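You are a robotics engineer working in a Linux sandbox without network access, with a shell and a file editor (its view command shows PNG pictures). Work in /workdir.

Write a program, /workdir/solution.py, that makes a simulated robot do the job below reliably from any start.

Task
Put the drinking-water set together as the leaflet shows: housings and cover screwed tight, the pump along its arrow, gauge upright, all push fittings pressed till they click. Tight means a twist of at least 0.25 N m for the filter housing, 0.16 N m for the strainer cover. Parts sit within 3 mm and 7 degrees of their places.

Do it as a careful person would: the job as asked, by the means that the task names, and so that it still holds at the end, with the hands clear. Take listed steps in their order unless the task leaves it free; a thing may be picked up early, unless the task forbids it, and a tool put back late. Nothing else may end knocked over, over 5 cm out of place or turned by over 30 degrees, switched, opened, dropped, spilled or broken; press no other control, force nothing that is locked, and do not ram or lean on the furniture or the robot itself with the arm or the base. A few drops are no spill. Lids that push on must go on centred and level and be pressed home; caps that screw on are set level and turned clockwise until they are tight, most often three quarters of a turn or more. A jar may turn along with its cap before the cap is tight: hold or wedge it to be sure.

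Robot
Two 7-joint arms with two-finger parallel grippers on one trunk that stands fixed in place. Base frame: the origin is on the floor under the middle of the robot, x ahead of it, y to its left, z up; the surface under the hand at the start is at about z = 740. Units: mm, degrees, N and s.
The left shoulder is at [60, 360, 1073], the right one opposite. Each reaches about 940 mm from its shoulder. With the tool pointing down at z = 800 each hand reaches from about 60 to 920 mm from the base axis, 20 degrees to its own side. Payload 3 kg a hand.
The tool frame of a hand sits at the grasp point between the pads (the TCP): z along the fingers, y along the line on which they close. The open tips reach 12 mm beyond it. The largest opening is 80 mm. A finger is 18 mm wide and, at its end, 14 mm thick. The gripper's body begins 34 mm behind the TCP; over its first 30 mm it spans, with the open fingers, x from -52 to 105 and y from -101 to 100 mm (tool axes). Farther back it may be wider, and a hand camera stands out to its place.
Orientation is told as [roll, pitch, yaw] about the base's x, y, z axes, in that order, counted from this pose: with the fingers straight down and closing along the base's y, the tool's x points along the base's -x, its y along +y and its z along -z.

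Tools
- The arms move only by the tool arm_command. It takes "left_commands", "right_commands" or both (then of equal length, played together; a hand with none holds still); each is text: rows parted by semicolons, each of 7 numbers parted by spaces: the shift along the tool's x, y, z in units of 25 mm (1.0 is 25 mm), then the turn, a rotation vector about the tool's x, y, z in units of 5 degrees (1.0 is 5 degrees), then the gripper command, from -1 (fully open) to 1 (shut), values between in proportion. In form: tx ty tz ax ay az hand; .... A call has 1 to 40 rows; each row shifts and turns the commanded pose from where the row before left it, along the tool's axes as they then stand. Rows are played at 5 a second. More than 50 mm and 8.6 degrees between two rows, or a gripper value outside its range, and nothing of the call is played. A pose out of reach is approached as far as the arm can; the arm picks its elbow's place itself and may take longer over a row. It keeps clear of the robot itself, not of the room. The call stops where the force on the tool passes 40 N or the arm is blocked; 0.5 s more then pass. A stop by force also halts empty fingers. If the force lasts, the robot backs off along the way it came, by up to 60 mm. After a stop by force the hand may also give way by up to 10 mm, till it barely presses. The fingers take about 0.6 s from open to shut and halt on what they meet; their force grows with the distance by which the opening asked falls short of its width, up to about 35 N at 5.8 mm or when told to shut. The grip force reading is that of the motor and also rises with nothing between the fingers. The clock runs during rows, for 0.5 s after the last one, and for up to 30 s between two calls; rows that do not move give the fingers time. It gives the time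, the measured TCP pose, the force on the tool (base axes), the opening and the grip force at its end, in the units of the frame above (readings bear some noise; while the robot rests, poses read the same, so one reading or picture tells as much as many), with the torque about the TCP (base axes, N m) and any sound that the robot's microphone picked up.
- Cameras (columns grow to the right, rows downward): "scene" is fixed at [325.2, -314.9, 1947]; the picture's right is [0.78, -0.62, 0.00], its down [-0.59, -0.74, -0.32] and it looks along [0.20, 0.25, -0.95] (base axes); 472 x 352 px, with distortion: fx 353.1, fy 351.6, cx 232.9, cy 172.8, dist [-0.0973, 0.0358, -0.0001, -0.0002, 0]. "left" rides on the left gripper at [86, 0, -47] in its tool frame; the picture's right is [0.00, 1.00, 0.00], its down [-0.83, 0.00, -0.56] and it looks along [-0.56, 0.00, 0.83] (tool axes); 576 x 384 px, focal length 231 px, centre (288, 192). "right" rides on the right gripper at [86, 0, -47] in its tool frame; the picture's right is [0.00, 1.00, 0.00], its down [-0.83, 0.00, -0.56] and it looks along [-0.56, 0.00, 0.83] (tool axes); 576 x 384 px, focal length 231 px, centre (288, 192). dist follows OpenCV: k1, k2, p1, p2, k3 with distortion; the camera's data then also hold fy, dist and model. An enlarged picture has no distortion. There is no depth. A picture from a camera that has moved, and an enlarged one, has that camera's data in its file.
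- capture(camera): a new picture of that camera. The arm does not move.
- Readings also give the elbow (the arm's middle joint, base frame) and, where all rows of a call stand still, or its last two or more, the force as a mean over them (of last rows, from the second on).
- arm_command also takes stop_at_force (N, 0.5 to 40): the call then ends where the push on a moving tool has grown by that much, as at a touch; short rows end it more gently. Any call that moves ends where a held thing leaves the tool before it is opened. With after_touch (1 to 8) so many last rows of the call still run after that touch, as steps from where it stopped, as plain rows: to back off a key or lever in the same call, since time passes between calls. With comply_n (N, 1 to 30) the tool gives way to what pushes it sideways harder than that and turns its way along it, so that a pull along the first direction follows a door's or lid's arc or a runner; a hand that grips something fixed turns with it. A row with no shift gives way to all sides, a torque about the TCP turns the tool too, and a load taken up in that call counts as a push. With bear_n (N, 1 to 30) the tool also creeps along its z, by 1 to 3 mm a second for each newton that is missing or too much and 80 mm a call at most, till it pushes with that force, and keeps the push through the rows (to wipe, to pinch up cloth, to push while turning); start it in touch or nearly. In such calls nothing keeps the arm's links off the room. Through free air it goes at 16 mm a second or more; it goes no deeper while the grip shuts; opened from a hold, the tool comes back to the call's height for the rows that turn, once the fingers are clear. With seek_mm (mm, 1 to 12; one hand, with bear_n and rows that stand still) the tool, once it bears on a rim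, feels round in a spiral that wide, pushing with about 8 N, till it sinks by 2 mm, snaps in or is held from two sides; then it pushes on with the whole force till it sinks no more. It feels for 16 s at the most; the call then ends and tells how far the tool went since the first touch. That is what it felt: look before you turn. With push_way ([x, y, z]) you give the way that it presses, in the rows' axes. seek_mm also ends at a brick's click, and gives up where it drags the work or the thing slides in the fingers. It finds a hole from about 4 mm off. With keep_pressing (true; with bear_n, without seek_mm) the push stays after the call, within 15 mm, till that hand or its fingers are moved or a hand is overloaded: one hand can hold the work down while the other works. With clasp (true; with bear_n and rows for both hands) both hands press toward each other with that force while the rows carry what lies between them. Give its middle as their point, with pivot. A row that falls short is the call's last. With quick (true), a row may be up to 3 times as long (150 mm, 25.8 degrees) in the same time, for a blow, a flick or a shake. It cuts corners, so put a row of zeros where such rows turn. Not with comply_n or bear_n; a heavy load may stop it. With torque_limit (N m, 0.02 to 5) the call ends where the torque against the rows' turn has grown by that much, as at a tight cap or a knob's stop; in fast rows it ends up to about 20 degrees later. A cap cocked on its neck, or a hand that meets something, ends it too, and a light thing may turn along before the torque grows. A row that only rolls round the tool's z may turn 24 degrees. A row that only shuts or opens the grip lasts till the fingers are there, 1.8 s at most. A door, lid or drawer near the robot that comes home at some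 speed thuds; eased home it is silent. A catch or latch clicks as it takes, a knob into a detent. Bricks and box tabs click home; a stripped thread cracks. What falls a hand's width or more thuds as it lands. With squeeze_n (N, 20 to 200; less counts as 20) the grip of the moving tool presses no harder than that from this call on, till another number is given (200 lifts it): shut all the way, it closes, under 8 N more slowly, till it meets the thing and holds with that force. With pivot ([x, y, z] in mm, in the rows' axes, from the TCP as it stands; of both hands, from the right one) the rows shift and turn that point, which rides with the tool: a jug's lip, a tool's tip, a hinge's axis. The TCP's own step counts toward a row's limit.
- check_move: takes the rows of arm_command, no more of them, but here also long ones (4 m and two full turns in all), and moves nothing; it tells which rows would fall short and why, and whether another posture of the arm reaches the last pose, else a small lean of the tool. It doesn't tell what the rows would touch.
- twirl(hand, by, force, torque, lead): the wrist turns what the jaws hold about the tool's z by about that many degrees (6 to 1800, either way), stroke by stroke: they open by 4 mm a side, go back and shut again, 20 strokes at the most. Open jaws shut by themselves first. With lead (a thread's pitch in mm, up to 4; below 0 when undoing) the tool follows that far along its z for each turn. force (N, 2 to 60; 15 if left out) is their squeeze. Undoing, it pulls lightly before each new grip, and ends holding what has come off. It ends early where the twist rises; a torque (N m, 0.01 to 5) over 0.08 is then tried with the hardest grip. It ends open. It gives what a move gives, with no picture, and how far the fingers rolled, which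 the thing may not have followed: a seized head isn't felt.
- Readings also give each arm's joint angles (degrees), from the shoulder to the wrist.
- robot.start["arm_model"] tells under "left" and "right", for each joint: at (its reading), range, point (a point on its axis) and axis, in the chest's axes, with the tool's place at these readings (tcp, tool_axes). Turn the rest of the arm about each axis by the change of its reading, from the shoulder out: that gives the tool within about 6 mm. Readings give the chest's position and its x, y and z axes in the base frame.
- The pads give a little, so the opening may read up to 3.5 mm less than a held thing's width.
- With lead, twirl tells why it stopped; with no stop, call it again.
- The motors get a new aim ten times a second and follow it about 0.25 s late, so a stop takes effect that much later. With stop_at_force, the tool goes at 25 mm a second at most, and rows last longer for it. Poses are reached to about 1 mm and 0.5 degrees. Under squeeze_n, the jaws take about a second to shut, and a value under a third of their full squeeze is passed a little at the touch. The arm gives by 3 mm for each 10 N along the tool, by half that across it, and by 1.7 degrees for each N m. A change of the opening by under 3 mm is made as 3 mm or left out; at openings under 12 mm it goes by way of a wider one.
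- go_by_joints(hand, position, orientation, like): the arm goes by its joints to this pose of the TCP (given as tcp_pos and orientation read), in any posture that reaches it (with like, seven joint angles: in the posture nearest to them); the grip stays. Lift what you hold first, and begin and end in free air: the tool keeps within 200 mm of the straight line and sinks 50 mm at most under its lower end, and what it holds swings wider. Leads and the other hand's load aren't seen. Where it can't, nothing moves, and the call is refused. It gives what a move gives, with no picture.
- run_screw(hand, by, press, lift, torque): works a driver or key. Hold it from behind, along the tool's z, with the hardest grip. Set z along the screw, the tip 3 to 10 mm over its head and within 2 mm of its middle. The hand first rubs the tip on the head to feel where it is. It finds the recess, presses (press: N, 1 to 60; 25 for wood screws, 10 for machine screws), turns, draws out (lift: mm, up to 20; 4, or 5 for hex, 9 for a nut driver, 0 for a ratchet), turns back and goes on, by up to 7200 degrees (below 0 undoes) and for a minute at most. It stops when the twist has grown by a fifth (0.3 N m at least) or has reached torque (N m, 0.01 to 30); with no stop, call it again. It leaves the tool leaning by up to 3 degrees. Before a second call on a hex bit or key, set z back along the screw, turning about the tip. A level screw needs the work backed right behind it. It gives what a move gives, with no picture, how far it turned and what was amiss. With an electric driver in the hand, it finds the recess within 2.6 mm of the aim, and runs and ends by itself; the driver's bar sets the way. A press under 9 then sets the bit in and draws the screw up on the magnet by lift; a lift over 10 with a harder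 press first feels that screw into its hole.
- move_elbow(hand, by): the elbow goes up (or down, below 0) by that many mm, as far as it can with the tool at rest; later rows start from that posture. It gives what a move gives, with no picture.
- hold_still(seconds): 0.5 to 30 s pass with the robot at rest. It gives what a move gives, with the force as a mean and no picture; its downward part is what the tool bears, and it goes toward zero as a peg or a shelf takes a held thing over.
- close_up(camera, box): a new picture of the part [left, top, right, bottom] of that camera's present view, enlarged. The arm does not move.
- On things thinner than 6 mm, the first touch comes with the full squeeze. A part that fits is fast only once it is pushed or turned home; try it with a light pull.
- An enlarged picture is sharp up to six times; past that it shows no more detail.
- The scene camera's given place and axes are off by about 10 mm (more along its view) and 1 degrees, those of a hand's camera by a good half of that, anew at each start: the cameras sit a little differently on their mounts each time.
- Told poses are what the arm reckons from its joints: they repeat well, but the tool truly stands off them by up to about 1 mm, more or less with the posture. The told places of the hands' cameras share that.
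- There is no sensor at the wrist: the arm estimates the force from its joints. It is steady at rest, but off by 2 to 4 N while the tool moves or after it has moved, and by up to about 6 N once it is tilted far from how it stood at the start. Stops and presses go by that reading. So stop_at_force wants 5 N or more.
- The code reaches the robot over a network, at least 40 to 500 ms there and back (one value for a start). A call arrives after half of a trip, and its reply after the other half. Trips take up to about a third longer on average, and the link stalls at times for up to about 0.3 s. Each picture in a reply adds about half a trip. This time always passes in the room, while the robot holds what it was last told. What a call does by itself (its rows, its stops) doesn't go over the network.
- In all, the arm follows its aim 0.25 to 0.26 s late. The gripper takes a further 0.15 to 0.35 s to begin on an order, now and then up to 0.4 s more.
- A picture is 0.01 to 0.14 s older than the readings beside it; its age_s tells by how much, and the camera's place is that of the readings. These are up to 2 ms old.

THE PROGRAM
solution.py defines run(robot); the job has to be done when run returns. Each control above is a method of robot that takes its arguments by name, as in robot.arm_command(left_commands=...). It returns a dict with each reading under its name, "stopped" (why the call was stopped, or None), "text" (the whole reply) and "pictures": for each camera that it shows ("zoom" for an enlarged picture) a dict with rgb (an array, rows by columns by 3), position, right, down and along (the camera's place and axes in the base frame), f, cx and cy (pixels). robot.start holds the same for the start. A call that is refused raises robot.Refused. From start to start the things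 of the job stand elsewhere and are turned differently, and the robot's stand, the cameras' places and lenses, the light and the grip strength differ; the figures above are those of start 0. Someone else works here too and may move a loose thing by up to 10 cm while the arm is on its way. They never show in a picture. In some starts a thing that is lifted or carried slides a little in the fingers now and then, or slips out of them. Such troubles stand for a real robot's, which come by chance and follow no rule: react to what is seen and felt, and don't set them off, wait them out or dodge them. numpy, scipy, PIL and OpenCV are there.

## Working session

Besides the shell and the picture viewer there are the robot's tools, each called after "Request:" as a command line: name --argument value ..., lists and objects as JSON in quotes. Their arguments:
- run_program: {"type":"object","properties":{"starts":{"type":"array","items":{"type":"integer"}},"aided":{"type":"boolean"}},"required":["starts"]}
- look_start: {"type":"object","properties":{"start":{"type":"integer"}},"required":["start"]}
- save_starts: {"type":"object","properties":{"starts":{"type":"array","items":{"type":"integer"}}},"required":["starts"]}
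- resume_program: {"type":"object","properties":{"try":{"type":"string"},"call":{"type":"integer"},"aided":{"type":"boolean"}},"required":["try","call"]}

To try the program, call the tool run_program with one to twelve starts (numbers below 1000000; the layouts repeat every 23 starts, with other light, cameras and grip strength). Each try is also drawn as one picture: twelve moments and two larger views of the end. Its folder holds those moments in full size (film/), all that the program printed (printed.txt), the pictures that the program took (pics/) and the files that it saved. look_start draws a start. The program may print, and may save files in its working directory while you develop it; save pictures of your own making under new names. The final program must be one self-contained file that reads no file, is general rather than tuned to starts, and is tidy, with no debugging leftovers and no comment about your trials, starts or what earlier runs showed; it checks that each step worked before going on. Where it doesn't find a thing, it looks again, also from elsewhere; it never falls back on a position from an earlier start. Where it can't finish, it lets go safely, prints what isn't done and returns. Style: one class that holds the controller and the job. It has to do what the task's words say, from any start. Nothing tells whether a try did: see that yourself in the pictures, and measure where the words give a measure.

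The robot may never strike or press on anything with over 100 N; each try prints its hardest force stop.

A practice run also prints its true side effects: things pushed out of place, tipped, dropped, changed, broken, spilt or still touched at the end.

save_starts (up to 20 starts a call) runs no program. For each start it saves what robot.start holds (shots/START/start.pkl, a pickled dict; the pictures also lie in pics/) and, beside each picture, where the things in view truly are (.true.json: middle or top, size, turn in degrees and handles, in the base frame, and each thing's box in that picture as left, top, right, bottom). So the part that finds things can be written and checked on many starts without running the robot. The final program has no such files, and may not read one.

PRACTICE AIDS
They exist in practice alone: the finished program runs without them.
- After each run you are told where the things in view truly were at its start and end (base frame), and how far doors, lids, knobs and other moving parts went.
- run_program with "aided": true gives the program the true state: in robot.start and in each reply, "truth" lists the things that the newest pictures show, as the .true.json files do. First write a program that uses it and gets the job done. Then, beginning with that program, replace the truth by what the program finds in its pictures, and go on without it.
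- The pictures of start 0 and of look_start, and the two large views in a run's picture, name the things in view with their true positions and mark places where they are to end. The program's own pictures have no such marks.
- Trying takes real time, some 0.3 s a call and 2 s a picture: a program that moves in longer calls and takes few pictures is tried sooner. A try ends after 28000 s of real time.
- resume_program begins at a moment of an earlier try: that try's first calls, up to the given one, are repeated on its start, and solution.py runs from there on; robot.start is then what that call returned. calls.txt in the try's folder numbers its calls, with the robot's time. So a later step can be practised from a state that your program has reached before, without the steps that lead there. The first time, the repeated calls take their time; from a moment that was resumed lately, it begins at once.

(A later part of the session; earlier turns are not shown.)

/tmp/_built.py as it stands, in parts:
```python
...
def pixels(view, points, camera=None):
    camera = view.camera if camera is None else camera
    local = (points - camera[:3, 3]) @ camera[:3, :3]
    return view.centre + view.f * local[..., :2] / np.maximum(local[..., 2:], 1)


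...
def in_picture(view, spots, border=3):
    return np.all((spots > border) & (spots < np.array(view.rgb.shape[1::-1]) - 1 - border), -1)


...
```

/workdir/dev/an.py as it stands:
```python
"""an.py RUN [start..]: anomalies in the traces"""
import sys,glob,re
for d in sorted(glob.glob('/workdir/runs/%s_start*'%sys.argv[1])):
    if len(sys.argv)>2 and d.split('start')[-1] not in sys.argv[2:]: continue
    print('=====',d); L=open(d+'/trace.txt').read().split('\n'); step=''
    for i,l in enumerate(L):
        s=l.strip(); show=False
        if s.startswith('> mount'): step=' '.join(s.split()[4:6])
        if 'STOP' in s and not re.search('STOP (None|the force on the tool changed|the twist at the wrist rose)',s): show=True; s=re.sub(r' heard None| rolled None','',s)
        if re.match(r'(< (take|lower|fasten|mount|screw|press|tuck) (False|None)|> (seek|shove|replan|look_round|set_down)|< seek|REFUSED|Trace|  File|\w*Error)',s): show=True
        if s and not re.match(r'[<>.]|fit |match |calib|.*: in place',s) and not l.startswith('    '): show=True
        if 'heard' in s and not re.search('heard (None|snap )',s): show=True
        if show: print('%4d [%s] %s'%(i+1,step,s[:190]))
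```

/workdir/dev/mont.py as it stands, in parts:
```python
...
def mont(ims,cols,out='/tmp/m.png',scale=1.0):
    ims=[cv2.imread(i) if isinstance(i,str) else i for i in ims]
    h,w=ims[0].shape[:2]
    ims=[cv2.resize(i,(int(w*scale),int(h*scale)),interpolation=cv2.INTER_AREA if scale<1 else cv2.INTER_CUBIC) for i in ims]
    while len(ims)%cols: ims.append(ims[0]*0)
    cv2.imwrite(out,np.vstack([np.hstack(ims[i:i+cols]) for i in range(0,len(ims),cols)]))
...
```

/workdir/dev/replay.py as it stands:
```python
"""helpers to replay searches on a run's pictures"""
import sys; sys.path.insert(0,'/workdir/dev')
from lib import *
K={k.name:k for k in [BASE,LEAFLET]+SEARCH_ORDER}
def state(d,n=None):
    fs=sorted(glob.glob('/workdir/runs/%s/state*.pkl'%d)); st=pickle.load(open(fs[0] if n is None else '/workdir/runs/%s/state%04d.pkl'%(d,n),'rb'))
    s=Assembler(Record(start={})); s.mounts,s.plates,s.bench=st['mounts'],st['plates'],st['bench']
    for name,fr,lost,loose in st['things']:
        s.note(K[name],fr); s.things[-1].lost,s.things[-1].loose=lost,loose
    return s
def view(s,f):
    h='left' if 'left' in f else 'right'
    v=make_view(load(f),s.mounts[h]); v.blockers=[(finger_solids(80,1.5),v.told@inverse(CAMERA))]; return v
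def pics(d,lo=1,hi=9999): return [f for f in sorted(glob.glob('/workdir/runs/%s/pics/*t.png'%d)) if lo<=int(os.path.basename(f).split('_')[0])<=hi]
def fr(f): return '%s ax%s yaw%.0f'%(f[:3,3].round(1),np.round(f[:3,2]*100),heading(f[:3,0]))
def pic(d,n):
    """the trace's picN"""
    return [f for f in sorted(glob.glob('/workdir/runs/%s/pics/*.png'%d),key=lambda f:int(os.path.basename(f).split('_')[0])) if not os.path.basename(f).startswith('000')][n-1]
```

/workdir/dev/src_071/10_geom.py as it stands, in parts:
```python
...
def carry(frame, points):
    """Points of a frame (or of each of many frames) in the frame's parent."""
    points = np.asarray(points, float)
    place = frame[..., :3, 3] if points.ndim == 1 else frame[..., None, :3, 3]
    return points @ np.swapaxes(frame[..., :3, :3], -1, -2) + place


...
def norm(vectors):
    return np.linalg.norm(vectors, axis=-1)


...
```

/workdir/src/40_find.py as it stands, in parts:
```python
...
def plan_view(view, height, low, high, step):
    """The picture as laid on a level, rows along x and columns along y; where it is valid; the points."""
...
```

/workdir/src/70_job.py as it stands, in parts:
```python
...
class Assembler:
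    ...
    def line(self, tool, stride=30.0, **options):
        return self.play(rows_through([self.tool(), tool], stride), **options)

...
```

Request:
run_program --starts '[80,105,98,100,101,102,106,107,109,111]'

```text
start 80: the program ran to its end; ended at 1465 s after 838 calls; force stops 0; side effects: none; picture: runs/076_start80/film.png
truly, at the start (base frame, mm): seal ring middle [503.0, 308.0, 750.0], turned -93.0 degrees; white cartridge middle [697.0, 140.0, 775.0], turned 90.0 degrees; seal ring middle [593.0, 303.0, 750.0], turned -93.0 degrees; black cartridge middle [587.0, 405.0, 775.0], turned -91.0 degrees; seal ring middle [683.0, 299.0, 750.0], turned -93.0 degrees; orange cartridge middle [862.0, 271.0, 775.0], turned -64.0 degrees; strainer mesh middle [793.0, 268.0, 757.0], turned 143.0 degrees; filter housing middle [819.0, -527.0, 768.0], turned 133.0 degrees; filter housing middle [874.0, -377.0, 768.0], turned 56.0 degrees; filter housing middle [569.0, 206.0, 768.0], turned 149.0 degrees; strainer cover middle [546.0, -17.0, 760.0], turned -98.0 degrees; water pump middle [443.0, -103.0, 765.0], turned -28.0 degrees; link pipe middle [473.0, -550.0, 748.0], turned -99.0 degrees; blue hose tail middle [697.0, -347.0, 749.0], turned -87.0 degrees; link pipe middle [471.0, -227.0, 748.0], turned -25.0 degrees; green hose tail middle [720.0, -427.0, 749.0], turned 168.0 degrees
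truly, at the end (base frame, mm): seal ring middle [712.0, -11.0, 766.0], turned -154.0 degrees; white cartridge middle [713.0, -12.0, 819.0], turned 37.0 degrees; seal ring middle [713.0, -101.0, 766.0], turned -22.0 degrees; black cartridge middle [711.0, -100.0, 819.0], turned -159.0 degrees; seal ring middle [713.0, -188.0, 766.0], turned 59.0 degrees; orange cartridge middle [712.0, -188.0, 819.0], turned 7.0 degrees; strainer mesh middle [625.0, 37.0, 795.0], turned 129.0 degrees; filter housing middle [712.0, -188.0, 821.0], turned -89.0 degrees; filter housing middle [712.0, -100.0, 822.0], turned -57.0 degrees; filter housing middle [712.0, -12.0, 821.0], turned 74.0 degrees; strainer cover middle [625.0, 37.0, 792.0], turned 92.0 degrees; water pump middle [625.0, -100.0, 789.0], turned -90.0 degrees; link pipe middle [625.0, -156.0, 820.0], turned 90.0 degrees; blue hose tail middle [712.0, 52.0, 794.0], turned 17.0 degrees; link pipe middle [625.0, -45.0, 820.0], turned 90.0 degrees; green hose tail middle [712.0, -252.0, 794.0], turned -158.0 degrees
looking for the seal ring
the set is together
cpu 94 calls 838

start 105: the program ran to its end; ended at 1624 s after 854 calls; force stops 0; side effects: none; picture: runs/076_start105/film.png
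truly, at the start (base frame, mm): seal ring middle [550.0, 354.0, 750.0], turned -63.0 degrees; white cartridge middle [471.0, 88.0, 775.0], turned 98.0 degrees; seal ring middle [630.0, 394.0, 750.0], turned -63.0 degrees; black cartridge middle [824.0, 182.0, 775.0], turned -93.0 degrees; seal ring middle [711.0, 435.0, 750.0], turned -63.0 degrees; orange cartridge middle [493.0, 25.0, 775.0], turned 75.0 degrees; strainer mesh middle [534.0, 138.0, 757.0], turned -95.0 degrees; filter housing middle [766.0, -485.0, 768.0], turned -91.0 degrees; filter housing middle [826.0, -334.0, 768.0], turned -95.0 degrees; filter housing middle [670.0, 251.0, 768.0], turned 101.0 degrees; strainer cover middle [397.0, 81.0, 760.0], turned 141.0 degrees; water pump middle [811.0, -70.0, 765.0], turned -130.0 degrees; link pipe middle [425.0, -491.0, 748.0], turned -4.0 degrees; blue hose tail middle [424.0, -32.0, 749.0], turned -130.0 degrees; link pipe middle [707.0, -296.0, 748.0], turned 9.0 degrees; green hose tail middle [397.0, -342.0, 749.0], turned -13.0 degrees
truly, at the end (base frame, mm): seal ring middle [712.0, -51.0, 766.0], turned 133.0 degrees; white cartridge middle [712.0, 38.0, 819.0], turned 57.0 degrees; seal ring middle [712.0, 38.0, 766.0], turned 140.0 degrees; black cartridge middle [712.0, -50.0, 819.0], turned -120.0 degrees; seal ring middle [713.0, -138.0, 766.0], turned 70.0 degrees; orange cartridge middle [712.0, -138.0, 819.0], turned -32.0 degrees; strainer mesh middle [626.0, 87.0, 795.0], turned -95.0 degrees; filter housing middle [712.0, -50.0, 821.0], turned -69.0 degrees; filter housing middle [712.0, -138.0, 821.0], turned -60.0 degrees; filter housing middle [712.0, 38.0, 822.0], turned 78.0 degrees; strainer cover middle [625.0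, 87.0, 792.0], turned 92.0 degrees; water pump middle [625.0, -50.0, 789.0], turned -90.0 degrees; link pipe middle [625.0, 5.0, 820.0], turned 90.0 degrees; blue hose tail middle [712.0, 102.0, 794.0], turned -18.0 degrees; link pipe middle [625.0, -106.0, 820.0], turned 90.0 degrees; green hose tail middle [712.0, -202.0, 794.0], turned -144.0 degrees
the arm was stopped: stopped in row 4 (right hand): the held thing left the tool; the commanded pose is now the measured one
looking for the filter housing
looking for the green hose tail
the set is together
cpu 93 calls 854

start 98: the program ran to its end; ended at 1673 s after 843 calls; force stops 0; side effects: none; picture: runs/076_start98/film.png
truly, at the start (base frame, mm): seal ring middle [586.0, 433.0, 750.0], turned -105.0 degrees; white cartridge middle [947.0, 375.0, 775.0], turned -104.0 degrees; seal ring middle [673.0, 409.0, 750.0], turned -105.0 degrees; black cartridge middle [550.0, 22.0, 775.0], turned -155.0 degrees; seal ring middle [760.0, 386.0, 750.0], turned -105.0 degrees; orange cartridge middle [606.0, 311.0, 775.0], turned 165.0 degrees; strainer mesh middle [758.0, 237.0, 757.0], turned 131.0 degrees; filter housing middle [875.0, 75.0, 768.0], turned -86.0 degrees; filter housing middle [804.0, -265.0, 768.0], turned 75.0 degrees; filter housing middle [835.0, 302.0, 768.0], turned 5.0 degrees; strainer cover middle [425.0, 178.0, 760.0], turned -83.0 degrees; water pump middle [456.0, -301.0, 765.0], turned 152.0 degrees; link pipe middle [496.0, -388.0, 748.0], turned -7.0 degrees; blue hose tail middle [724.0, -392.0, 749.0], turned -69.0 degrees; link pipe middle [470.0, -127.0, 748.0], turned 168.0 degrees; green hose tail middle [508.0, -52.0, 749.0], turned -29.0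 degrees
truly, at the end (base frame, mm): seal ring middle [761.0, 0.0, 766.0], turned -168.0 degrees; white cartridge middle [762.0, 87.0, 819.0], turned -58.0 degrees; seal ring middle [763.0, -89.0, 766.0], turned 64.0 degrees; black cartridge middle [763.0, 0.0, 819.0], turned 101.0 degrees; seal ring middle [762.0, 88.0, 766.0], turned -151.0 degrees; orange cartridge middle [763.0, -88.0, 819.0], turned -3.0 degrees; strainer mesh middle [675.0, 137.0, 795.0], turned 121.0 degrees; filter housing middle [762.0, 88.0, 821.0], turned 64.0 degrees; filter housing middle [762.0, 0.0, 821.0], turned -122.0 degrees; filter housing middle [762.0, -88.0, 821.0], turned 131.0 degrees; strainer cover middle [675.0, 137.0, 792.0], turned 90.0 degrees; water pump middle [675.0, 0.0, 789.0], turned -90.0 degrees; link pipe middle [675.0, 55.0, 820.0], turned 90.0 degrees; blue hose tail middle [762.0, 152.0, 794.0], turned -4.0 degrees; link pipe middle [675.0, -56.0, 820.0], turned 90.0 degrees; green hose tail middle [762.0, -152.0, 794.0], turned -172.0 degrees
looking for the filter housing
the set is together
cpu 87 calls 843

start 100: the program ran to its end; ended at 1633 s after 878 calls; force stops 0; side effects: none; picture: runs/076_start100/film.png
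truly, at the start (base frame, mm): seal ring middle [681.0, 264.0, 750.0], turned -81.0 degrees; white cartridge middle [758.0, 123.0, 775.0], turned -131.0 degrees; seal ring middle [770.0, 278.0, 750.0], turned -81.0 degrees; black cartridge middle [606.0, -14.0, 775.0], turned 31.0 degrees; seal ring middle [859.0, 293.0, 750.0], turned -81.0 degrees; orange cartridge middle [445.0, 220.0, 775.0], turned 97.0 degrees; strainer mesh middle [591.0, -180.0, 757.0], turned -69.0 degrees; filter housing middle [867.0, -398.0, 768.0], turned -73.0 degrees; filter housing middle [662.0, -693.0, 768.0], turned 139.0 degrees; filter housing middle [595.0, 105.0, 768.0], turned 103.0 degrees; strainer cover middle [879.0, -90.0, 760.0], turned 112.0 degrees; water pump middle [436.0, -285.0, 765.0], turned 63.0 degrees; link pipe middle [500.0, -80.0, 748.0], turned 155.0 degrees; blue hose tail middle [488.0, -516.0, 749.0], turned 125.0 degrees; link pipe middle [909.0, -588.0, 748.0], turned -86.0 degrees; green hose tail middle [550.0, -253.0, 749.0], turned 98.0 degrees
truly, at the end (base frame, mm): seal ring middle [761.0, -238.0, 766.0], turned -63.0 degrees; white cartridge middle [762.0, -62.0, 819.0], turned 161.0 degrees; seal ring middle [763.0, -150.0, 766.0], turned -103.0 degrees; black cartridge middle [762.0, -150.0, 819.0], turned 42.0 degrees; seal ring middle [763.0, -62.0, 766.0], turned -131.0 degrees; orange cartridge middle [762.0, -238.0, 819.0], turned 47.0 degrees; strainer mesh middle [675.0, -12.0, 795.0], turned 3.0 degrees; filter housing middle [762.0, -150.0, 821.0], turned -121.0 degrees; filter housing middle [762.0, -238.0, 821.0], turned -102.0 degrees; filter housing middle [762.0, -62.0, 821.0], turned -136.0 degrees; strainer cover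 middle [675.0, -13.0, 792.0], turned 24.0 degrees; water pump middle [675.0, -150.0, 789.0], turned -90.0 degrees; link pipe middle [675.0, -95.0, 820.0], turned 90.0 degrees; blue hose tail middle [762.0, 2.0, 794.0], turned -3.0 degrees; link pipe middle [675.0, -206.0, 820.0], turned 90.0 degrees; green hose tail middle [762.0, -302.0, 794.0], turned -166.0 degrees
the set is together
cpu 96 calls 878

start 101: the program ran to its end; ended at 1663 s after 803 calls; force stops 0; side effects: none; picture: runs/076_start101/film.png
truly, at the start (base frame, mm): seal ring middle [502.0, 344.0, 750.0], turned -84.0 degrees; white cartridge middle [823.0, 114.0, 775.0], turned 50.0 degrees; seal ring middle [592.0, 353.0, 750.0], turned -84.0 degrees; black cartridge middle [448.0, 420.0, 775.0], turned -97.0 degrees; seal ring middle [681.0, 362.0, 750.0], turned -84.0 degrees; orange cartridge middle [642.0, 187.0, 775.0], turned 45.0 degrees; strainer mesh middle [531.0, 11.0, 757.0], turned -178.0 degrees; filter housing middle [795.0, -279.0, 768.0], turned -1.0 degrees; filter housing middle [731.0, -467.0, 768.0], turned -26.0 degrees; filter housing middle [851.0, 257.0, 768.0], turned -47.0 degrees; strainer cover middle [862.0, 380.0, 760.0], turned 101.0 degrees; water pump middle [809.0, -133.0, 765.0], turned 105.0 degrees; link pipe middle [458.0, -538.0, 748.0], turned -13.0 degrees; blue hose tail middle [364.0, -390.0, 749.0], turned 106.0 degrees; link pipe middle [442.0, -180.0, 748.0], turned -105.0 degrees; green hose tail middle [730.0, -243.0, 749.0], turned -104.0 degrees
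truly, at the end (base frame, mm): seal ring middle [712.0, -51.0, 766.0], turned -166.0 degrees; white cartridge middle [713.0, 38.0, 819.0], turned 103.0 degrees; seal ring middle [713.0, -138.0, 766.0], turned 63.0 degrees; black cartridge middle [713.0, -50.0, 819.0], turned 113.0 degrees; seal ring middle [712.0, 37.0, 766.0], turned -162.0 degrees; orange cartridge middle [713.0, -138.0, 819.0], turned -118.0 degrees; strainer mesh middle [626.0, 86.0, 795.0], turned -139.0 degrees; filter housing middle [712.0, -138.0, 821.0], turned -89.0 degrees; filter housing middle [712.0, -50.0, 821.0], turned -61.0 degrees; filter housing middle [712.0, 38.0, 821.0], turned -139.0 degrees; strainer cover middle [625.0, 87.0, 792.0], turned 63.0 degrees; water pump middle [625.0, -50.0, 789.0], turned -90.0 degrees; link pipe middle [625.0, 5.0, 820.0], turned 90.0 degrees; blue hose tail middle [712.0, 102.0, 794.0], turned -17.0 degrees; link pipe middle [625.0, -106.0, 820.0], turned 90.0 degrees; green hose tail middle [712.0, -202.0, 794.0], turned -36.0 degrees
looking for the green hose tail
the set is together
cpu 102 calls 803

start 102: the program ran to its end; ended at 1991 s after 1037 calls; force stops 0; side effects: none; picture: runs/076_start102/film.png
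truly, at the start (base frame, mm): seal ring middle [573.0, 207.0, 750.0], turned -107.0 degrees; white cartridge middle [482.0, -79.0, 775.0], turned -10.0 degrees; seal ring middle [659.0, 180.0, 750.0], turned -107.0 degrees; black cartridge middle [556.0, -43.0, 775.0], turned -139.0 degrees; seal ring middle [745.0, 154.0, 750.0], turned -107.0 degrees; orange cartridge middle [647.0, 89.0, 775.0], turned -115.0 degrees; strainer mesh middle [913.0, 142.0, 757.0], turned 141.0 degrees; filter housing middle [819.0, -389.0, 768.0], turned -138.0 degrees; filter housing middle [724.0, -609.0, 768.0], turned 143.0 degrees; filter housing middle [518.0, 351.0, 768.0], turned -117.0 degrees; strainer cover middle [833.0, 224.0, 760.0], turned 101.0 degrees; water pump middle [939.0, -471.0, 765.0], turned -169.0 degrees; link pipe middle [687.0, -383.0, 748.0], turned -12.0 degrees; blue hose tail middle [547.0, -158.0, 749.0], turned 171.0 degrees; link pipe middle [434.0, -523.0, 748.0], turned 143.0 degrees; pressure gauge middle [722.0, -503.0, 760.0], turned 144.0 degrees
truly, at the end (base frame, mm): seal ring middle [712.0, -239.0, 766.0], turned 163.0 degrees; white cartridge middle [712.0, -62.0, 819.0], turned -32.0 degrees; seal ring middle [712.0, -151.0, 766.0], turned -121.0 degrees; black cartridge middle [712.0, -150.0, 819.0], turned 167.0 degrees; seal ring middle [711.0, -61.0, 766.0], turned -155.0 degrees; orange cartridge middle [712.0, -237.0, 819.0], turned -144.0 degrees; strainer mesh middle [626.0, -13.0, 795.0], turned 75.0 degrees; filter housing middle [712.0, -238.0, 821.0], turned 79.0 degrees; filter housing middle [712.0, -150.0, 821.0], turned -57.0 degrees; filter housing middle [712.0, -62.0, 821.0], turned 88.0 degrees; strainer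 cover middle [625.0, -13.0, 792.0], turned 108.0 degrees; water pump middle [625.0, -150.0, 789.0], turned -90.0 degrees; link pipe middle [625.0, -206.0, 820.0], turned 90.0 degrees; blue hose tail middle [712.0, 2.0, 794.0], turned -9.0 degrees; link pipe middle [625.0, -95.0, 820.0], turned 90.0 degrees; green hose tail middle [712.0, -302.0, 794.0], turned -161.0 degrees
looking for the filter housing
looking for the filter housing
the arm was stopped: stopped (left hand): the held thing left the tool; the commanded pose is now the measured one
looking for the strainer cover
the arm was stopped: stopped in row 3 (right hand): the held thing left the tool; the commanded pose is now the measured one
looking for the pump
looking for the link pipe
the set is together
cpu 223 calls 1037

start 106: the program ran to its end; ended at 1646 s after 917 calls; force stops 0; side effects: none; picture: runs/076_start106/film.png
truly, at the start (base frame, mm): seal ring middle [501.0, 312.0, 750.0], turned -71.0 degrees; white cartridge middle [872.0, 300.0, 775.0], turned 76.0 degrees; seal ring middle [586.0, 342.0, 750.0], turned -71.0 degrees; black cartridge middle [824.0, 54.0, 775.0], turned -50.0 degrees; seal ring middle [671.0, 372.0, 750.0], turned -71.0 degrees; orange cartridge middle [564.0, 202.0, 775.0], turned -70.0 degrees; strainer mesh middle [683.0, 191.0, 757.0], turned -42.0 degrees; filter housing middle [834.0, -464.0, 768.0], turned -54.0 degrees; filter housing middle [698.0, -404.0, 768.0], turned 92.0 degrees; filter housing middle [845.0, 423.0, 768.0], turned -109.0 degrees; strainer cover middle [496.0, -3.0, 760.0], turned -150.0 degrees; water pump middle [955.0, -329.0, 765.0], turned -95.0 degrees; link pipe middle [455.0, -96.0,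 748.0], turned 170.0 degrees; blue hose tail middle [660.0, -272.0, 749.0], turned 75.0 degrees; link pipe middle [760.0, -285.0, 748.0], turned -33.0 degrees; green hose tail middle [471.0, -485.0, 749.0], turned 79.0 degrees
truly, at the end (base frame, mm): seal ring middle [712.0, -50.0, 766.0], turned 105.0 degrees; white cartridge middle [713.0, 38.0, 819.0], turned 100.0 degrees; seal ring middle [712.0, 38.0, 766.0], turned -158.0 degrees; black cartridge middle [713.0, -50.0, 819.0], turned -11.0 degrees; seal ring middle [713.0, -138.0, 766.0], turned 61.0 degrees; orange cartridge middle [713.0, -138.0, 819.0], turned 134.0 degrees; strainer mesh middle [625.0, 87.0, 795.0], turned -36.0 degrees; filter housing middle [712.0, 38.0, 821.0], turned -137.0 degrees; filter housing middle [712.0, -50.0, 821.0], turned -60.0 degrees; filter housing middle [712.0, -138.0, 821.0], turned -83.0 degrees; strainer cover middle [625.0, 87.0, 792.0], turned 90.0 degrees; water pump middle [625.0, -50.0, 789.0], turned -90.0 degrees; link pipe middle [625.0, 5.0, 820.0], turned 90.0 degrees; blue hose tail middle [712.0, 102.0, 794.0], turned -153.0 degrees; link pipe middle [625.0, -106.0, 820.0], turned 90.0 degrees; green hose tail middle [712.0, -202.0, 794.0], turned -166.0 degrees
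the seal ring has slipped out
looking for the seal ring
the arm was stopped: stopped in row 3 (left hand): the held thing left the tool; the commanded pose is now the measured one
looking for the white cartridge
the arm was stopped: stopped in row 3 (left hand): the held thing left the tool; the commanded pose is now the measured one
looking for the strainer mesh
the set is together
cpu 99 calls 917

start 107: the program ran to its end; ended at 1794 s after 1038 calls; force stops 0; side effects: none; picture: runs/076_start107/film.png
truly, at the start (base frame, mm): seal ring middle [597.0, 455.0, 750.0], turned -77.0 degrees; white cartridge middle [846.0, 254.0, 775.0], turned 23.0 degrees; seal ring middle [685.0, 475.0, 750.0], turned -77.0 degrees; black cartridge middle [473.0, 546.0, 775.0], turned -147.0 degrees; seal ring middle [773.0, 495.0, 750.0], turned -77.0 degrees; orange cartridge middle [639.0, 369.0, 775.0], turned -151.0 degrees; strainer mesh middle [848.0, 435.0, 757.0], turned -8.0 degrees; filter housing middle [517.0, -71.0, 768.0], turned -156.0 degrees; filter housing middle [837.0, -5.0, 768.0], turned -95.0 degrees; filter housing middle [881.0, 363.0, 768.0], turned -135.0 degrees; strainer cover middle [714.0, 314.0, 760.0], turned -26.0 degrees; water pump middle [665.0, -455.0, 765.0], turned -130.0 degrees; link pipe middle [814.0, -380.0, 748.0], turned -107.0 degrees; blue hose tail middle [819.0, -119.0, 749.0], turned -25.0 degrees; link pipe middle [729.0, -166.0, 749.0], turned 170.0 degrees; green hose tail middle [424.0, -111.0, 749.0], turned 74.0 degrees
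truly, at the end (base frame, mm): seal ring middle [762.0, 50.0, 766.0], turned 57.0 degrees; white cartridge middle [763.0, 138.0, 819.0], turned 57.0 degrees; seal ring middle [763.0, -38.0, 766.0], turned 69.0 degrees; black cartridge middle [762.0, 51.0, 819.0], turned 34.0 degrees; seal ring middle [761.0, 137.0, 766.0], turned -159.0 degrees; orange cartridge middle [763.0, -38.0, 819.0], turned 60.0 degrees; strainer mesh middle [675.0, 187.0, 795.0], turned 61.0 degrees; filter housing middle [762.0, 50.0, 821.0], turned -138.0 degrees; filter housing middle [762.0, 138.0, 821.0], turned 27.0 degrees; filter housing middle [762.0, -38.0, 822.0], turned -101.0 degrees; strainer cover middle [675.0, 187.0, 792.0], turned 93.0 degrees; water pump middle [675.0, 50.0, 789.0], turned -90.0 degrees; link pipe middle [675.0, 105.0, 820.0], turned 90.0 degrees; link pipe middle [675.0, -5.0, 820.0], turned 90.0 degrees; green hose tail middle [762.0, -102.0, 794.0], turned 165.0 degrees; pressure gauge middle [675.0, -90.0, 790.0], turned -88.0 degrees
the arm was stopped: stopped in row 3 (left hand): the held thing left the tool; the commanded pose is now the measured one
looking for the filter housing
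the seal ring has slipped out
looking for the seal ring
looking for the gauge
the set is together
cpu 157 calls 1038

start 109: the program ran to its end; ended at 1703 s after 883 calls; force stops 0; side effects: none; picture: runs/076_start109/film.png
truly, at the start (base frame, mm): seal ring middle [557.0, 268.0, 750.0], turned -95.0 degrees; white cartridge middle [462.0, 19.0, 775.0], turned -175.0 degrees; seal ring middle [646.0, 260.0, 750.0], turned -95.0 degrees; black cartridge middle [469.0, 232.0, 775.0], turned 10.0 degrees; seal ring middle [736.0, 252.0, 750.0], turned -95.0 degrees; orange cartridge middle [532.0, -146.0, 775.0], turned -179.0 degrees; strainer mesh middle [403.0, 42.0, 757.0], turned -111.0 degrees; filter housing middle [958.0, -408.0, 768.0], turned -21.0 degrees; filter housing middle [800.0, -633.0, 768.0], turned -39.0 degrees; filter housing middle [590.0, 147.0, 768.0], turned -168.0 degrees; strainer cover middle [736.0, 369.0, 760.0], turned -149.0 degrees; water pump middle [760.0, -426.0, 765.0], turned 169.0 degrees; link pipe middle [461.0, -364.0, 748.0], turned 170.0 degrees; blue hose tail middle [469.0, -486.0, 749.0], turned -91.0 degrees; link pipe middle [685.0, -562.0, 748.0], turned 139.0 degrees; green hose tail middle [455.0, -148.0, 749.0], turned -59.0 degrees
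truly, at the end (base frame, mm): seal ring middle [712.0, -237.0, 766.0], turned 155.0 degrees; white cartridge middle [712.0, -63.0, 819.0], turned 77.0 degrees; seal ring middle [712.0, -150.0, 766.0], turned 90.0 degrees; black cartridge middle [712.0, -151.0, 819.0], turned -131.0 degrees; seal ring middle [712.0, -62.0, 766.0], turned -170.0 degrees; orange cartridge middle [712.0, -238.0, 819.0], turned -177.0 degrees; strainer mesh middle [625.0, -14.0, 795.0], turned -111.0 degrees; filter housing middle [712.0, -238.0, 821.0], turned -92.0 degrees; filter housing middle [712.0, -150.0, 821.0], turned -62.0 degrees; filter housing middle [712.0, -62.0, 821.0], turned 89.0 degrees; strainer cover middle [625.0, -13.0, 792.0], turned 79.0 degrees; water pump middle [625.0, -150.0, 789.0], turned -90.0 degrees; link pipe middle [625.0, -95.0, 820.0], turned 90.0 degrees; blue hose tail middle [712.0, 2.0, 794.0], turned 27.0 degrees; link pipe middle [625.0, -206.0, 820.0], turned 90.0 degrees; green hose tail middle [712.0, -302.0, 794.0], turned -166.0 degrees
the arm was stopped: stopped (left hand): the held thing left the tool; the commanded pose is now the measured one
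looking for the strainer cover
looking for the blue hose tail
the set is together
cpu 106 calls 883

start 111: the program ran to its end; ended at 2002 s after 1083 calls; force stops 1, the hardest at 52 N; side effects: none; picture: runs/076_start111/film.png
truly, at the start (base frame, mm): seal ring middle [575.0, 188.0, 750.0], turned -94.0 degrees; white cartridge middle [778.0, -179.0, 775.0], turned 65.0 degrees; seal ring middle [665.0, 182.0, 750.0], turned -94.0 degrees; black cartridge middle [479.0, 207.0, 775.0], turned 172.0 degrees; seal ring middle [755.0, 177.0, 750.0], turned -94.0 degrees; orange cartridge middle [481.0, -149.0, 775.0], turned 53.0 degrees; strainer mesh middle [734.0, 77.0, 757.0], turned 101.0 degrees; filter housing middle [784.0, -432.0, 768.0], turned 156.0 degrees; filter housing middle [740.0, -671.0, 768.0], turned -73.0 degrees; filter housing middle [434.0, -30.0, 768.0], turned 173.0 degrees; strainer cover middle [709.0, 12.0, 760.0], turned 123.0 degrees; water pump middle [695.0, -552.0, 765.0], turned -85.0 degrees; link pipe middle [471.0, -371.0, 748.0], turned 149.0 degrees; blue hose tail middle [652.0, -442.0, 752.0], turned -77.0 degrees; link pipe middle [443.0, -586.0, 748.0], turned 75.0 degrees; green hose tail middle [808.0, -373.0, 749.0], turned -13.0 degrees
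truly, at the end (base frame, mm): seal ring middle [712.0, -338.0, 766.0], turned 146.0 degrees; white cartridge middle [712.0, -161.0, 819.0], turned 95.0 degrees; seal ring middle [713.0, -162.0, 766.0], turned 62.0 degrees; black cartridge middle [712.0, -249.0, 819.0], turned 123.0 degrees; seal ring middle [712.0, -251.0, 766.0], turned 147.0 degrees; orange cartridge middle [712.0, -339.0, 819.0], turned 47.0 degrees; strainer mesh middle [624.0, -113.0, 795.0], turned 150.0 degrees; filter housing middle [712.0, -250.0, 821.0], turned -60.0 degrees; filter housing middle [712.0, -338.0, 821.0], turned -80.0 degrees; filter housing middle [712.0, -162.0, 821.0], turned -62.0 degrees; strainer cover middle [625.0, -113.0, 792.0], turned 99.0 degrees; water pump middle [625.0, -250.0, 789.0], turned -90.0 degrees; link pipe middle [625.0, -305.0, 820.0], turned 90.0 degrees; blue hose tail middle [712.0, -98.0, 794.0], turned 77.0 degrees; link pipe middle [625.0, -195.0, 820.0], turned 90.0 degrees; green hose tail middle [712.0, -402.0, 794.0], turned 147.0 degrees
the seal ring has slipped out
looking for the seal ring
the arm was stopped: stopped in row 3 (right hand): the held thing left the tool; the commanded pose is now the measured one
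looking for the strainer mesh
looking for the blue hose tail
looking for the blue hose tail
the arm was stopped: stopped (right hand): the held thing left the tool; the commanded pose is now the measured one
looking for the gauge
looking for the gauge
stopped: there is no way to fetch the gauge
not done: gauge
cpu 326 calls 1083
```

```bash
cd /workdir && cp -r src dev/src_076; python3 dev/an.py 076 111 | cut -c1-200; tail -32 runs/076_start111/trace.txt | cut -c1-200
```

```text
===== /workdir/runs/076_start111
  71 [1 seal] the seal ring has slipped out
  74 [1 seal] > seek t=134 c=75 seal ring
  75 [1 seal] looking for the seal ring
  76 [1 seal] > look_round t=134 c=75 [ 712.2 -161.4  740. ]
  79 [1 seal] > look_round t=144 c=81 [663.  191.1 740.6]
  85 [1 seal] < seek False [665.3 181.  747.2] ax[ -0.   0. 100.] yaw10
 275 [8 filter] < take False [ 485.6 -200.8  768.4] ax[  0. 100.  -0.] yaw-117 w 78.2
 314 [9 strainer] . arm_command {} c=477 t=875.1 tcp [734.8  75.7 862.3] F [-1.3 -0.9  2.8] w 10.6 STOP the held thing left the tool; the commanded pose
 315 [9 strainer] the arm was stopped: stopped in row 3 (right hand): the held thing left the tool; the commanded pose is now the measured one
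 316 [9 strainer] > seek t=876 c=478 strainer mesh
 317 [9 strainer] looking for the strainer mesh
 318 [9 strainer] > look_round t=876 c=478 [735.   75.7 740. ]
 320 [9 strainer] < seek False [769.3  45.4 752.3] ax[-66.  75.   0.] yaw132
 437 [12 link] REFUSED go_by_joints it found no way there; nothing moved
 443 [12 link] < lower False off [-0.3 -0.3  6.6] F [ 0.2 -2.2  2.9]
 448 [12 link] . arm_command {'bear_n': 8, 'seek_mm': 4, 'push_way': [0.7360970871197343, -0.011813114530532192, 0.6767728781939559]} c=748 t=1352.5 tcp [ 615.4 -195.4  830.6] F [ 0.2 -4.   5.5] w 69.
 484 [14 blue] > seek t=1447 c=809 blue hose tail
 485 [14 blue] looking for the blue hose tail
 486 [14 blue] > look_round t=1447 c=809 [ 676.5 -439.9  740. ]
 491 [14 blue] < seek False [ 673.1 -435.2  749.2] ax[-96. -27.  -0.] yaw16
 492 [14 blue] < take False [ 673.1 -435.2  749.2] ax[-96. -27.  -0.] yaw16 w 79.9
 497 [14 blue] . arm_command {'squeeze_n': 200} c=827 t=1490.9 tcp [ 665.9 -448.6  757.1] F [15.6 -3.  -2.1] w 17.2 STOP the force on the tool passed its limit at 52 N (
 498 [14 blue] < take False [ 674.3 -439.2  749. ] ax[-97. -25.  -0.] yaw14 w 58.1
 502 [14 blue] > seek t=1509 c=834 blue hose tail
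 503 [14 blue] looking for the blue hose tail
 504 [14 blue] > look_round t=1509 c=834 [ 674.3 -439.2  740. ]
 509 [14 blue] < seek False [ 665.6 -425.6  773. ] ax[  4. -79. -61.] yaw-160
 510 [14 blue] < take False [ 665.6 -425.6  773. ] ax[  4. -79. -61.] yaw-160 w 79.9
 573 [16 gauge] < take False [ 834.2 -596.1  741.1] ax[ -0.  -0. 100.] yaw-102 w 58.4
 580 [16 gauge] . go_by_joints {} c=981 t=1748.3 tcp [ 667.7 -418.3  869.6] F [-0.6 -1.5  2.8] w 0.0 STOP the held thing left the tool; the commanded pose
 581 [16 gauge] the arm was stopped: stopped (right hand): the held thing left the tool; the commanded pose is now the measured one
 582 [16 gauge] > seek t=1750 c=982 gauge
 583 [16 gauge] looking for the gauge
 584 [16 gauge] > look_round t=1750 c=982 [ 668.9 -417.   740. ]
 587 [16 gauge] > look_round t=1778 c=1002 [354.9 458.8 779. ]
 590 [16 gauge] > look_round t=1813 c=1023 [ 668.9 -417.   740. ]
 594 [16 gauge] < seek False [ 702.4 -392.1  767.2] ax[-65.  54.  53.] yaw-129
 595 [16 gauge] > seek t=1830 c=1031 gauge
 596 [16 gauge] looking for the gauge
 597 [16 gauge] > look_round t=1830 c=1031 [ 702.4 -392.1  740. ]
 600 [16 gauge] > look_round t=1886 c=1049 [356.9 461.9 779. ]
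 603 [16 gauge] > look_round t=1919 c=1069 [ 702.4 -392.1  740. ]
 607 [16 gauge] > look_round t=1937 c=1077 [ 644.6 -196.8  797.4]
 611 [16 gauge] < seek False [ 702.9 -392.3  768.3] ax[-66.  54.  52.] yaw-169
 612 [16 gauge] stopped: there is no way to fetch the gauge
 613 [16 gauge] not done: gauge
 614 [16 gauge] cpu 326 calls 1083
looking for the gauge
    > look_round t=1750 c=982 [ 668.9 -417.   740. ]
    match gauge None
    match gauge 0.29 0.30 False [354.9 458.8 779. ] ax[  -0.   -0. -100.] yaw140
    > look_round t=1778 c=1002 [354.9 458.8 779. ]
    match gauge 0.21 0.22 False [826.1 465.1 779. ] ax[   0.   -0. -100.] yaw72
    match gauge None
    > look_round t=1813 c=1023 [ 668.9 -417.   740. ]
    match gauge 0.53 0.56 True [ 702.5 -392.2  767. ] ax[-65.  54.  53.] yaw66
    match gauge 0.61 0.52 True [ 702.4 -392.1  767.2] ax[-65.  54.  53.] yaw-129
    match gauge 0.53 0.56 True [ 702.5 -392.2  767. ] ax[-65.  54.  53.] yaw66
  < seek False [ 702.4 -392.1  767.2] ax[-65.  54.  53.] yaw-129
  > seek t=1830 c=1031 gauge
looking for the gauge
    > look_round t=1830 c=1031 [ 702.4 -392.1  740. ]
    match gauge None
    match gauge 0.29 0.30 False [356.9 461.9 779. ] ax[  -0.   -0. -100.] yaw180
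    > look_round t=1886 c=1049 [356.9 461.9 779. ]
    match gauge 0.23 0.24 False [831.7 465.8 779. ] ax[   0.   -0. -100.] yaw169
    match gauge None
    > look_round t=1919 c=1069 [ 702.4 -392.1  740. ]
    match gauge 0.74 0.57 True [ 702.9 -392.4  768.7] ax[-66.  54.  52.] yaw120
    match gauge 0.64 0.73 True [ 644.6 -196.8  797.4] ax[ -0.  86. -52.] yaw-90
    match gauge 0.69 0.60 True [ 628.5 -180.2  786.8] ax[ 68. -46.  57.] yaw-36
    > look_round t=1937 c=1077 [ 644.6 -196.8  797.4]
    match gauge 0.68 0.55 True [ 702.9 -392.3  768.3] ax[-66.  54.  52.] yaw-169
    match gauge 0.66 0.55 True [ 702.9 -392.3  768.4] ax[-66.  54.  52.] yaw142
    match gauge 0.65 0.55 True [ 702.9 -392.3  768.4] ax[-66.  54.  52.] yaw146
  < seek False [ 702.9 -392.3  768.3] ax[-66.  54.  52.] yaw-169
stopped: there is no way to fetch the gauge
not done: gauge
cpu 326 calls 1083
```

View /workdir/runs/076_start111/film.png

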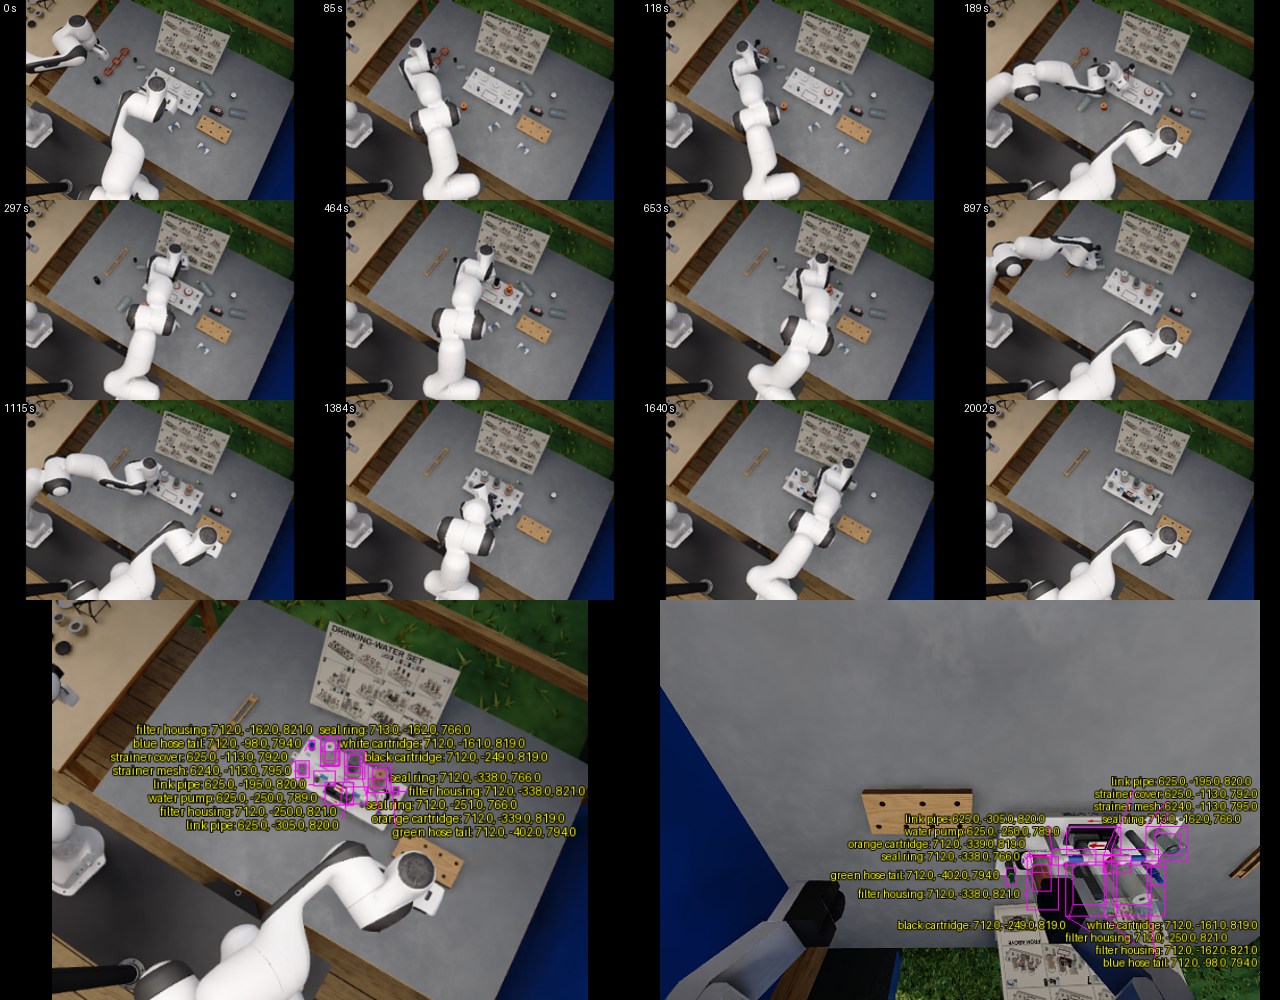

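```bash
cd /workdir && grep -n "def crossing" -A32 src/10_geom.py; grep -n "def distance_to" -A14 src/10_geom.py; grep -n "^def rod" -A14 src/10_geom.py; grep -n "^def circle" -A6 src/10_geom.py; cat > /tmp/a.py <<'EOF'
import sys; sys.path.insert(0,'/workdir/dev')
from replay import *
ims=[]
for d in ('076_start111','076_start100'):
  s=state(d); P=pics(d,1,45)
  for sg in (-1,1):
    c=carry(s.plates['right'],(0,sg*190,-20)); V=[view(s,f) for f in P]
    V=[v for v in V if in_picture(v,pixels(v,c)) and sg*(v.camera[1,3]-c[1])>0]; V.sort(key=lambda v:norm(v.camera[:3,3]-c))
    for v in V[:2]:
        im,_,pts=plan_view(v,743,c[:2]-40,c[:2]+40,0.25); im=np.ascontiguousarray(im[:320,:320,::-1].astype('u1'))
        for k in range(0,320,40): cv2.line(im,(k,0),(k,6),(0,255,255)); cv2.line(im,(0,k),(6,k),(0,255,255))
        ims.append(im)
mont(ims,4)
EOF
python3 /tmp/a.py
```

```text
133:def crossing(solid, starts, rays, shrink=0.0):
134-    """How far along each ray it enters a solid and how far it leaves it; it misses where the first is greater."""
135-    starts, rays, half = starts - solid.centre, rays + 1e-7, np.maximum(solid.half - shrink, 0.05)
136-    a, b = (-half - starts) / rays, (half - starts) / rays
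137-    enter, leave = np.minimum(a, b).max(-1), np.maximum(a, b).min(-1)
138-    if solid.axis is not None:
139-        s, d = np.delete(starts, solid.axis, -1), np.delete(rays, solid.axis, -1)
140-        square = (d * d).sum(-1)
141-        nearest = -(s * d).sum(-1) / square
142-        room = (min(solid.radii) - shrink) ** 2 - ((s + nearest[..., None] * d) ** 2).sum(-1)
143-        span = np.sign(room) * np.sqrt(np.abs(room) / square)
144-        enter, leave = np.maximum(enter, nearest - span), np.minimum(leave, nearest + span)
145-    return enter, leave
146-
147-
148-def hidden(solids, points, eye):
149-    """Which points have one of the solids between themselves and the eye."""
150-    result = np.zeros(len(points), bool)
151-    for solid in solids:
152-        enter, leave = crossing(solid, points, eye - points, 0.3)
153-        result |= np.maximum(enter, 0) < np.minimum(leave, 1)
154-    return result
155-
156-
157-def outline(model, eye):
158-    """Points and tangents of a shape's edges and of its round solids' flanks as seen from the eye."""
159-    points, tangents = [model.points], [model.tangents]
160-    for solid in model.solids:
161-        if solid.axis is None or solid.half[solid.axis] < 0.9:
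162-            continue
163-        axis = np.eye(3)[solid.axis]
164-        toward = (eye - solid.centre) * (1 - axis)
165-        cosine = np.mean(solid.radii) / max(norm(toward), 1e-6)
176:def distance_to(solids, points):
177-    """Signed distance of points from the nearest of the solids."""
178-    result = np.full(points.shape[:-1], np.inf)
179-    for solid in solids:
180-        offset = np.abs(points - solid.centre)
181-        if solid.axis is None:
182-            excess = offset - solid.half
183-        else:
184-            u, v = (i for i in range(3) if i != solid.axis)
185-            excess = np.stack([np.hypot(offset[..., u], offset[..., v]) - max(solid.radii),
186-                               offset[..., solid.axis] - solid.half[solid.axis]], -1)
187-        result = np.minimum(result, norm(np.maximum(excess, 0)) + np.minimum(excess.max(-1), 0))
188-    return result
189-
190-
67:def rod(colour, radius, start, end, at=(0, 0), axis=2, taper=None, rims=(0, 1)):
68-    """A cylinder along a main axis; with taper, the radius at its end, a cone."""
69-    radii = radius, radius if taper is None else taper
70-    centre = np.insert(np.array(at, float), axis, (start + end) / 2)
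71-    half = np.insert(np.full(2, float(max(radii))), axis, (end - start) / 2)
72-    ends = [circle(radii[i], np.insert(np.array(at, float), axis, (start, end)[i]), axis) for i in (0, 1)]
73-    return Record(colour=colour, centre=centre, half=half, axis=axis, radii=radii,
74-                  rims=[ends[i] for i in rims], corners=np.vstack(ends))
75-
76-
77-def block(colour, xs, ys, zs):
78-    low, high = np.array([xs, ys, zs], float).T
79-    corners = np.where(np.indices((2, 2, 2)).reshape(3, -1).T, high, low)
80-    return Record(colour=colour, centre=(low + high) / 2, half=(high - low) / 2, axis=None, corners=corners)
81-
83:def circle(radius, centre, axis=2, count=24):
84-    angles = np.linspace(0, 2 * np.pi, count, endpoint=False)
85-    return np.insert(radius * np.c_[np.cos(angles), np.sin(angles)], axis, 0, axis=1) + centre
86-
87-
88-def spot(colour, radius, centre, facing=1):
89-    """A round mark or hole on a level face."""
```

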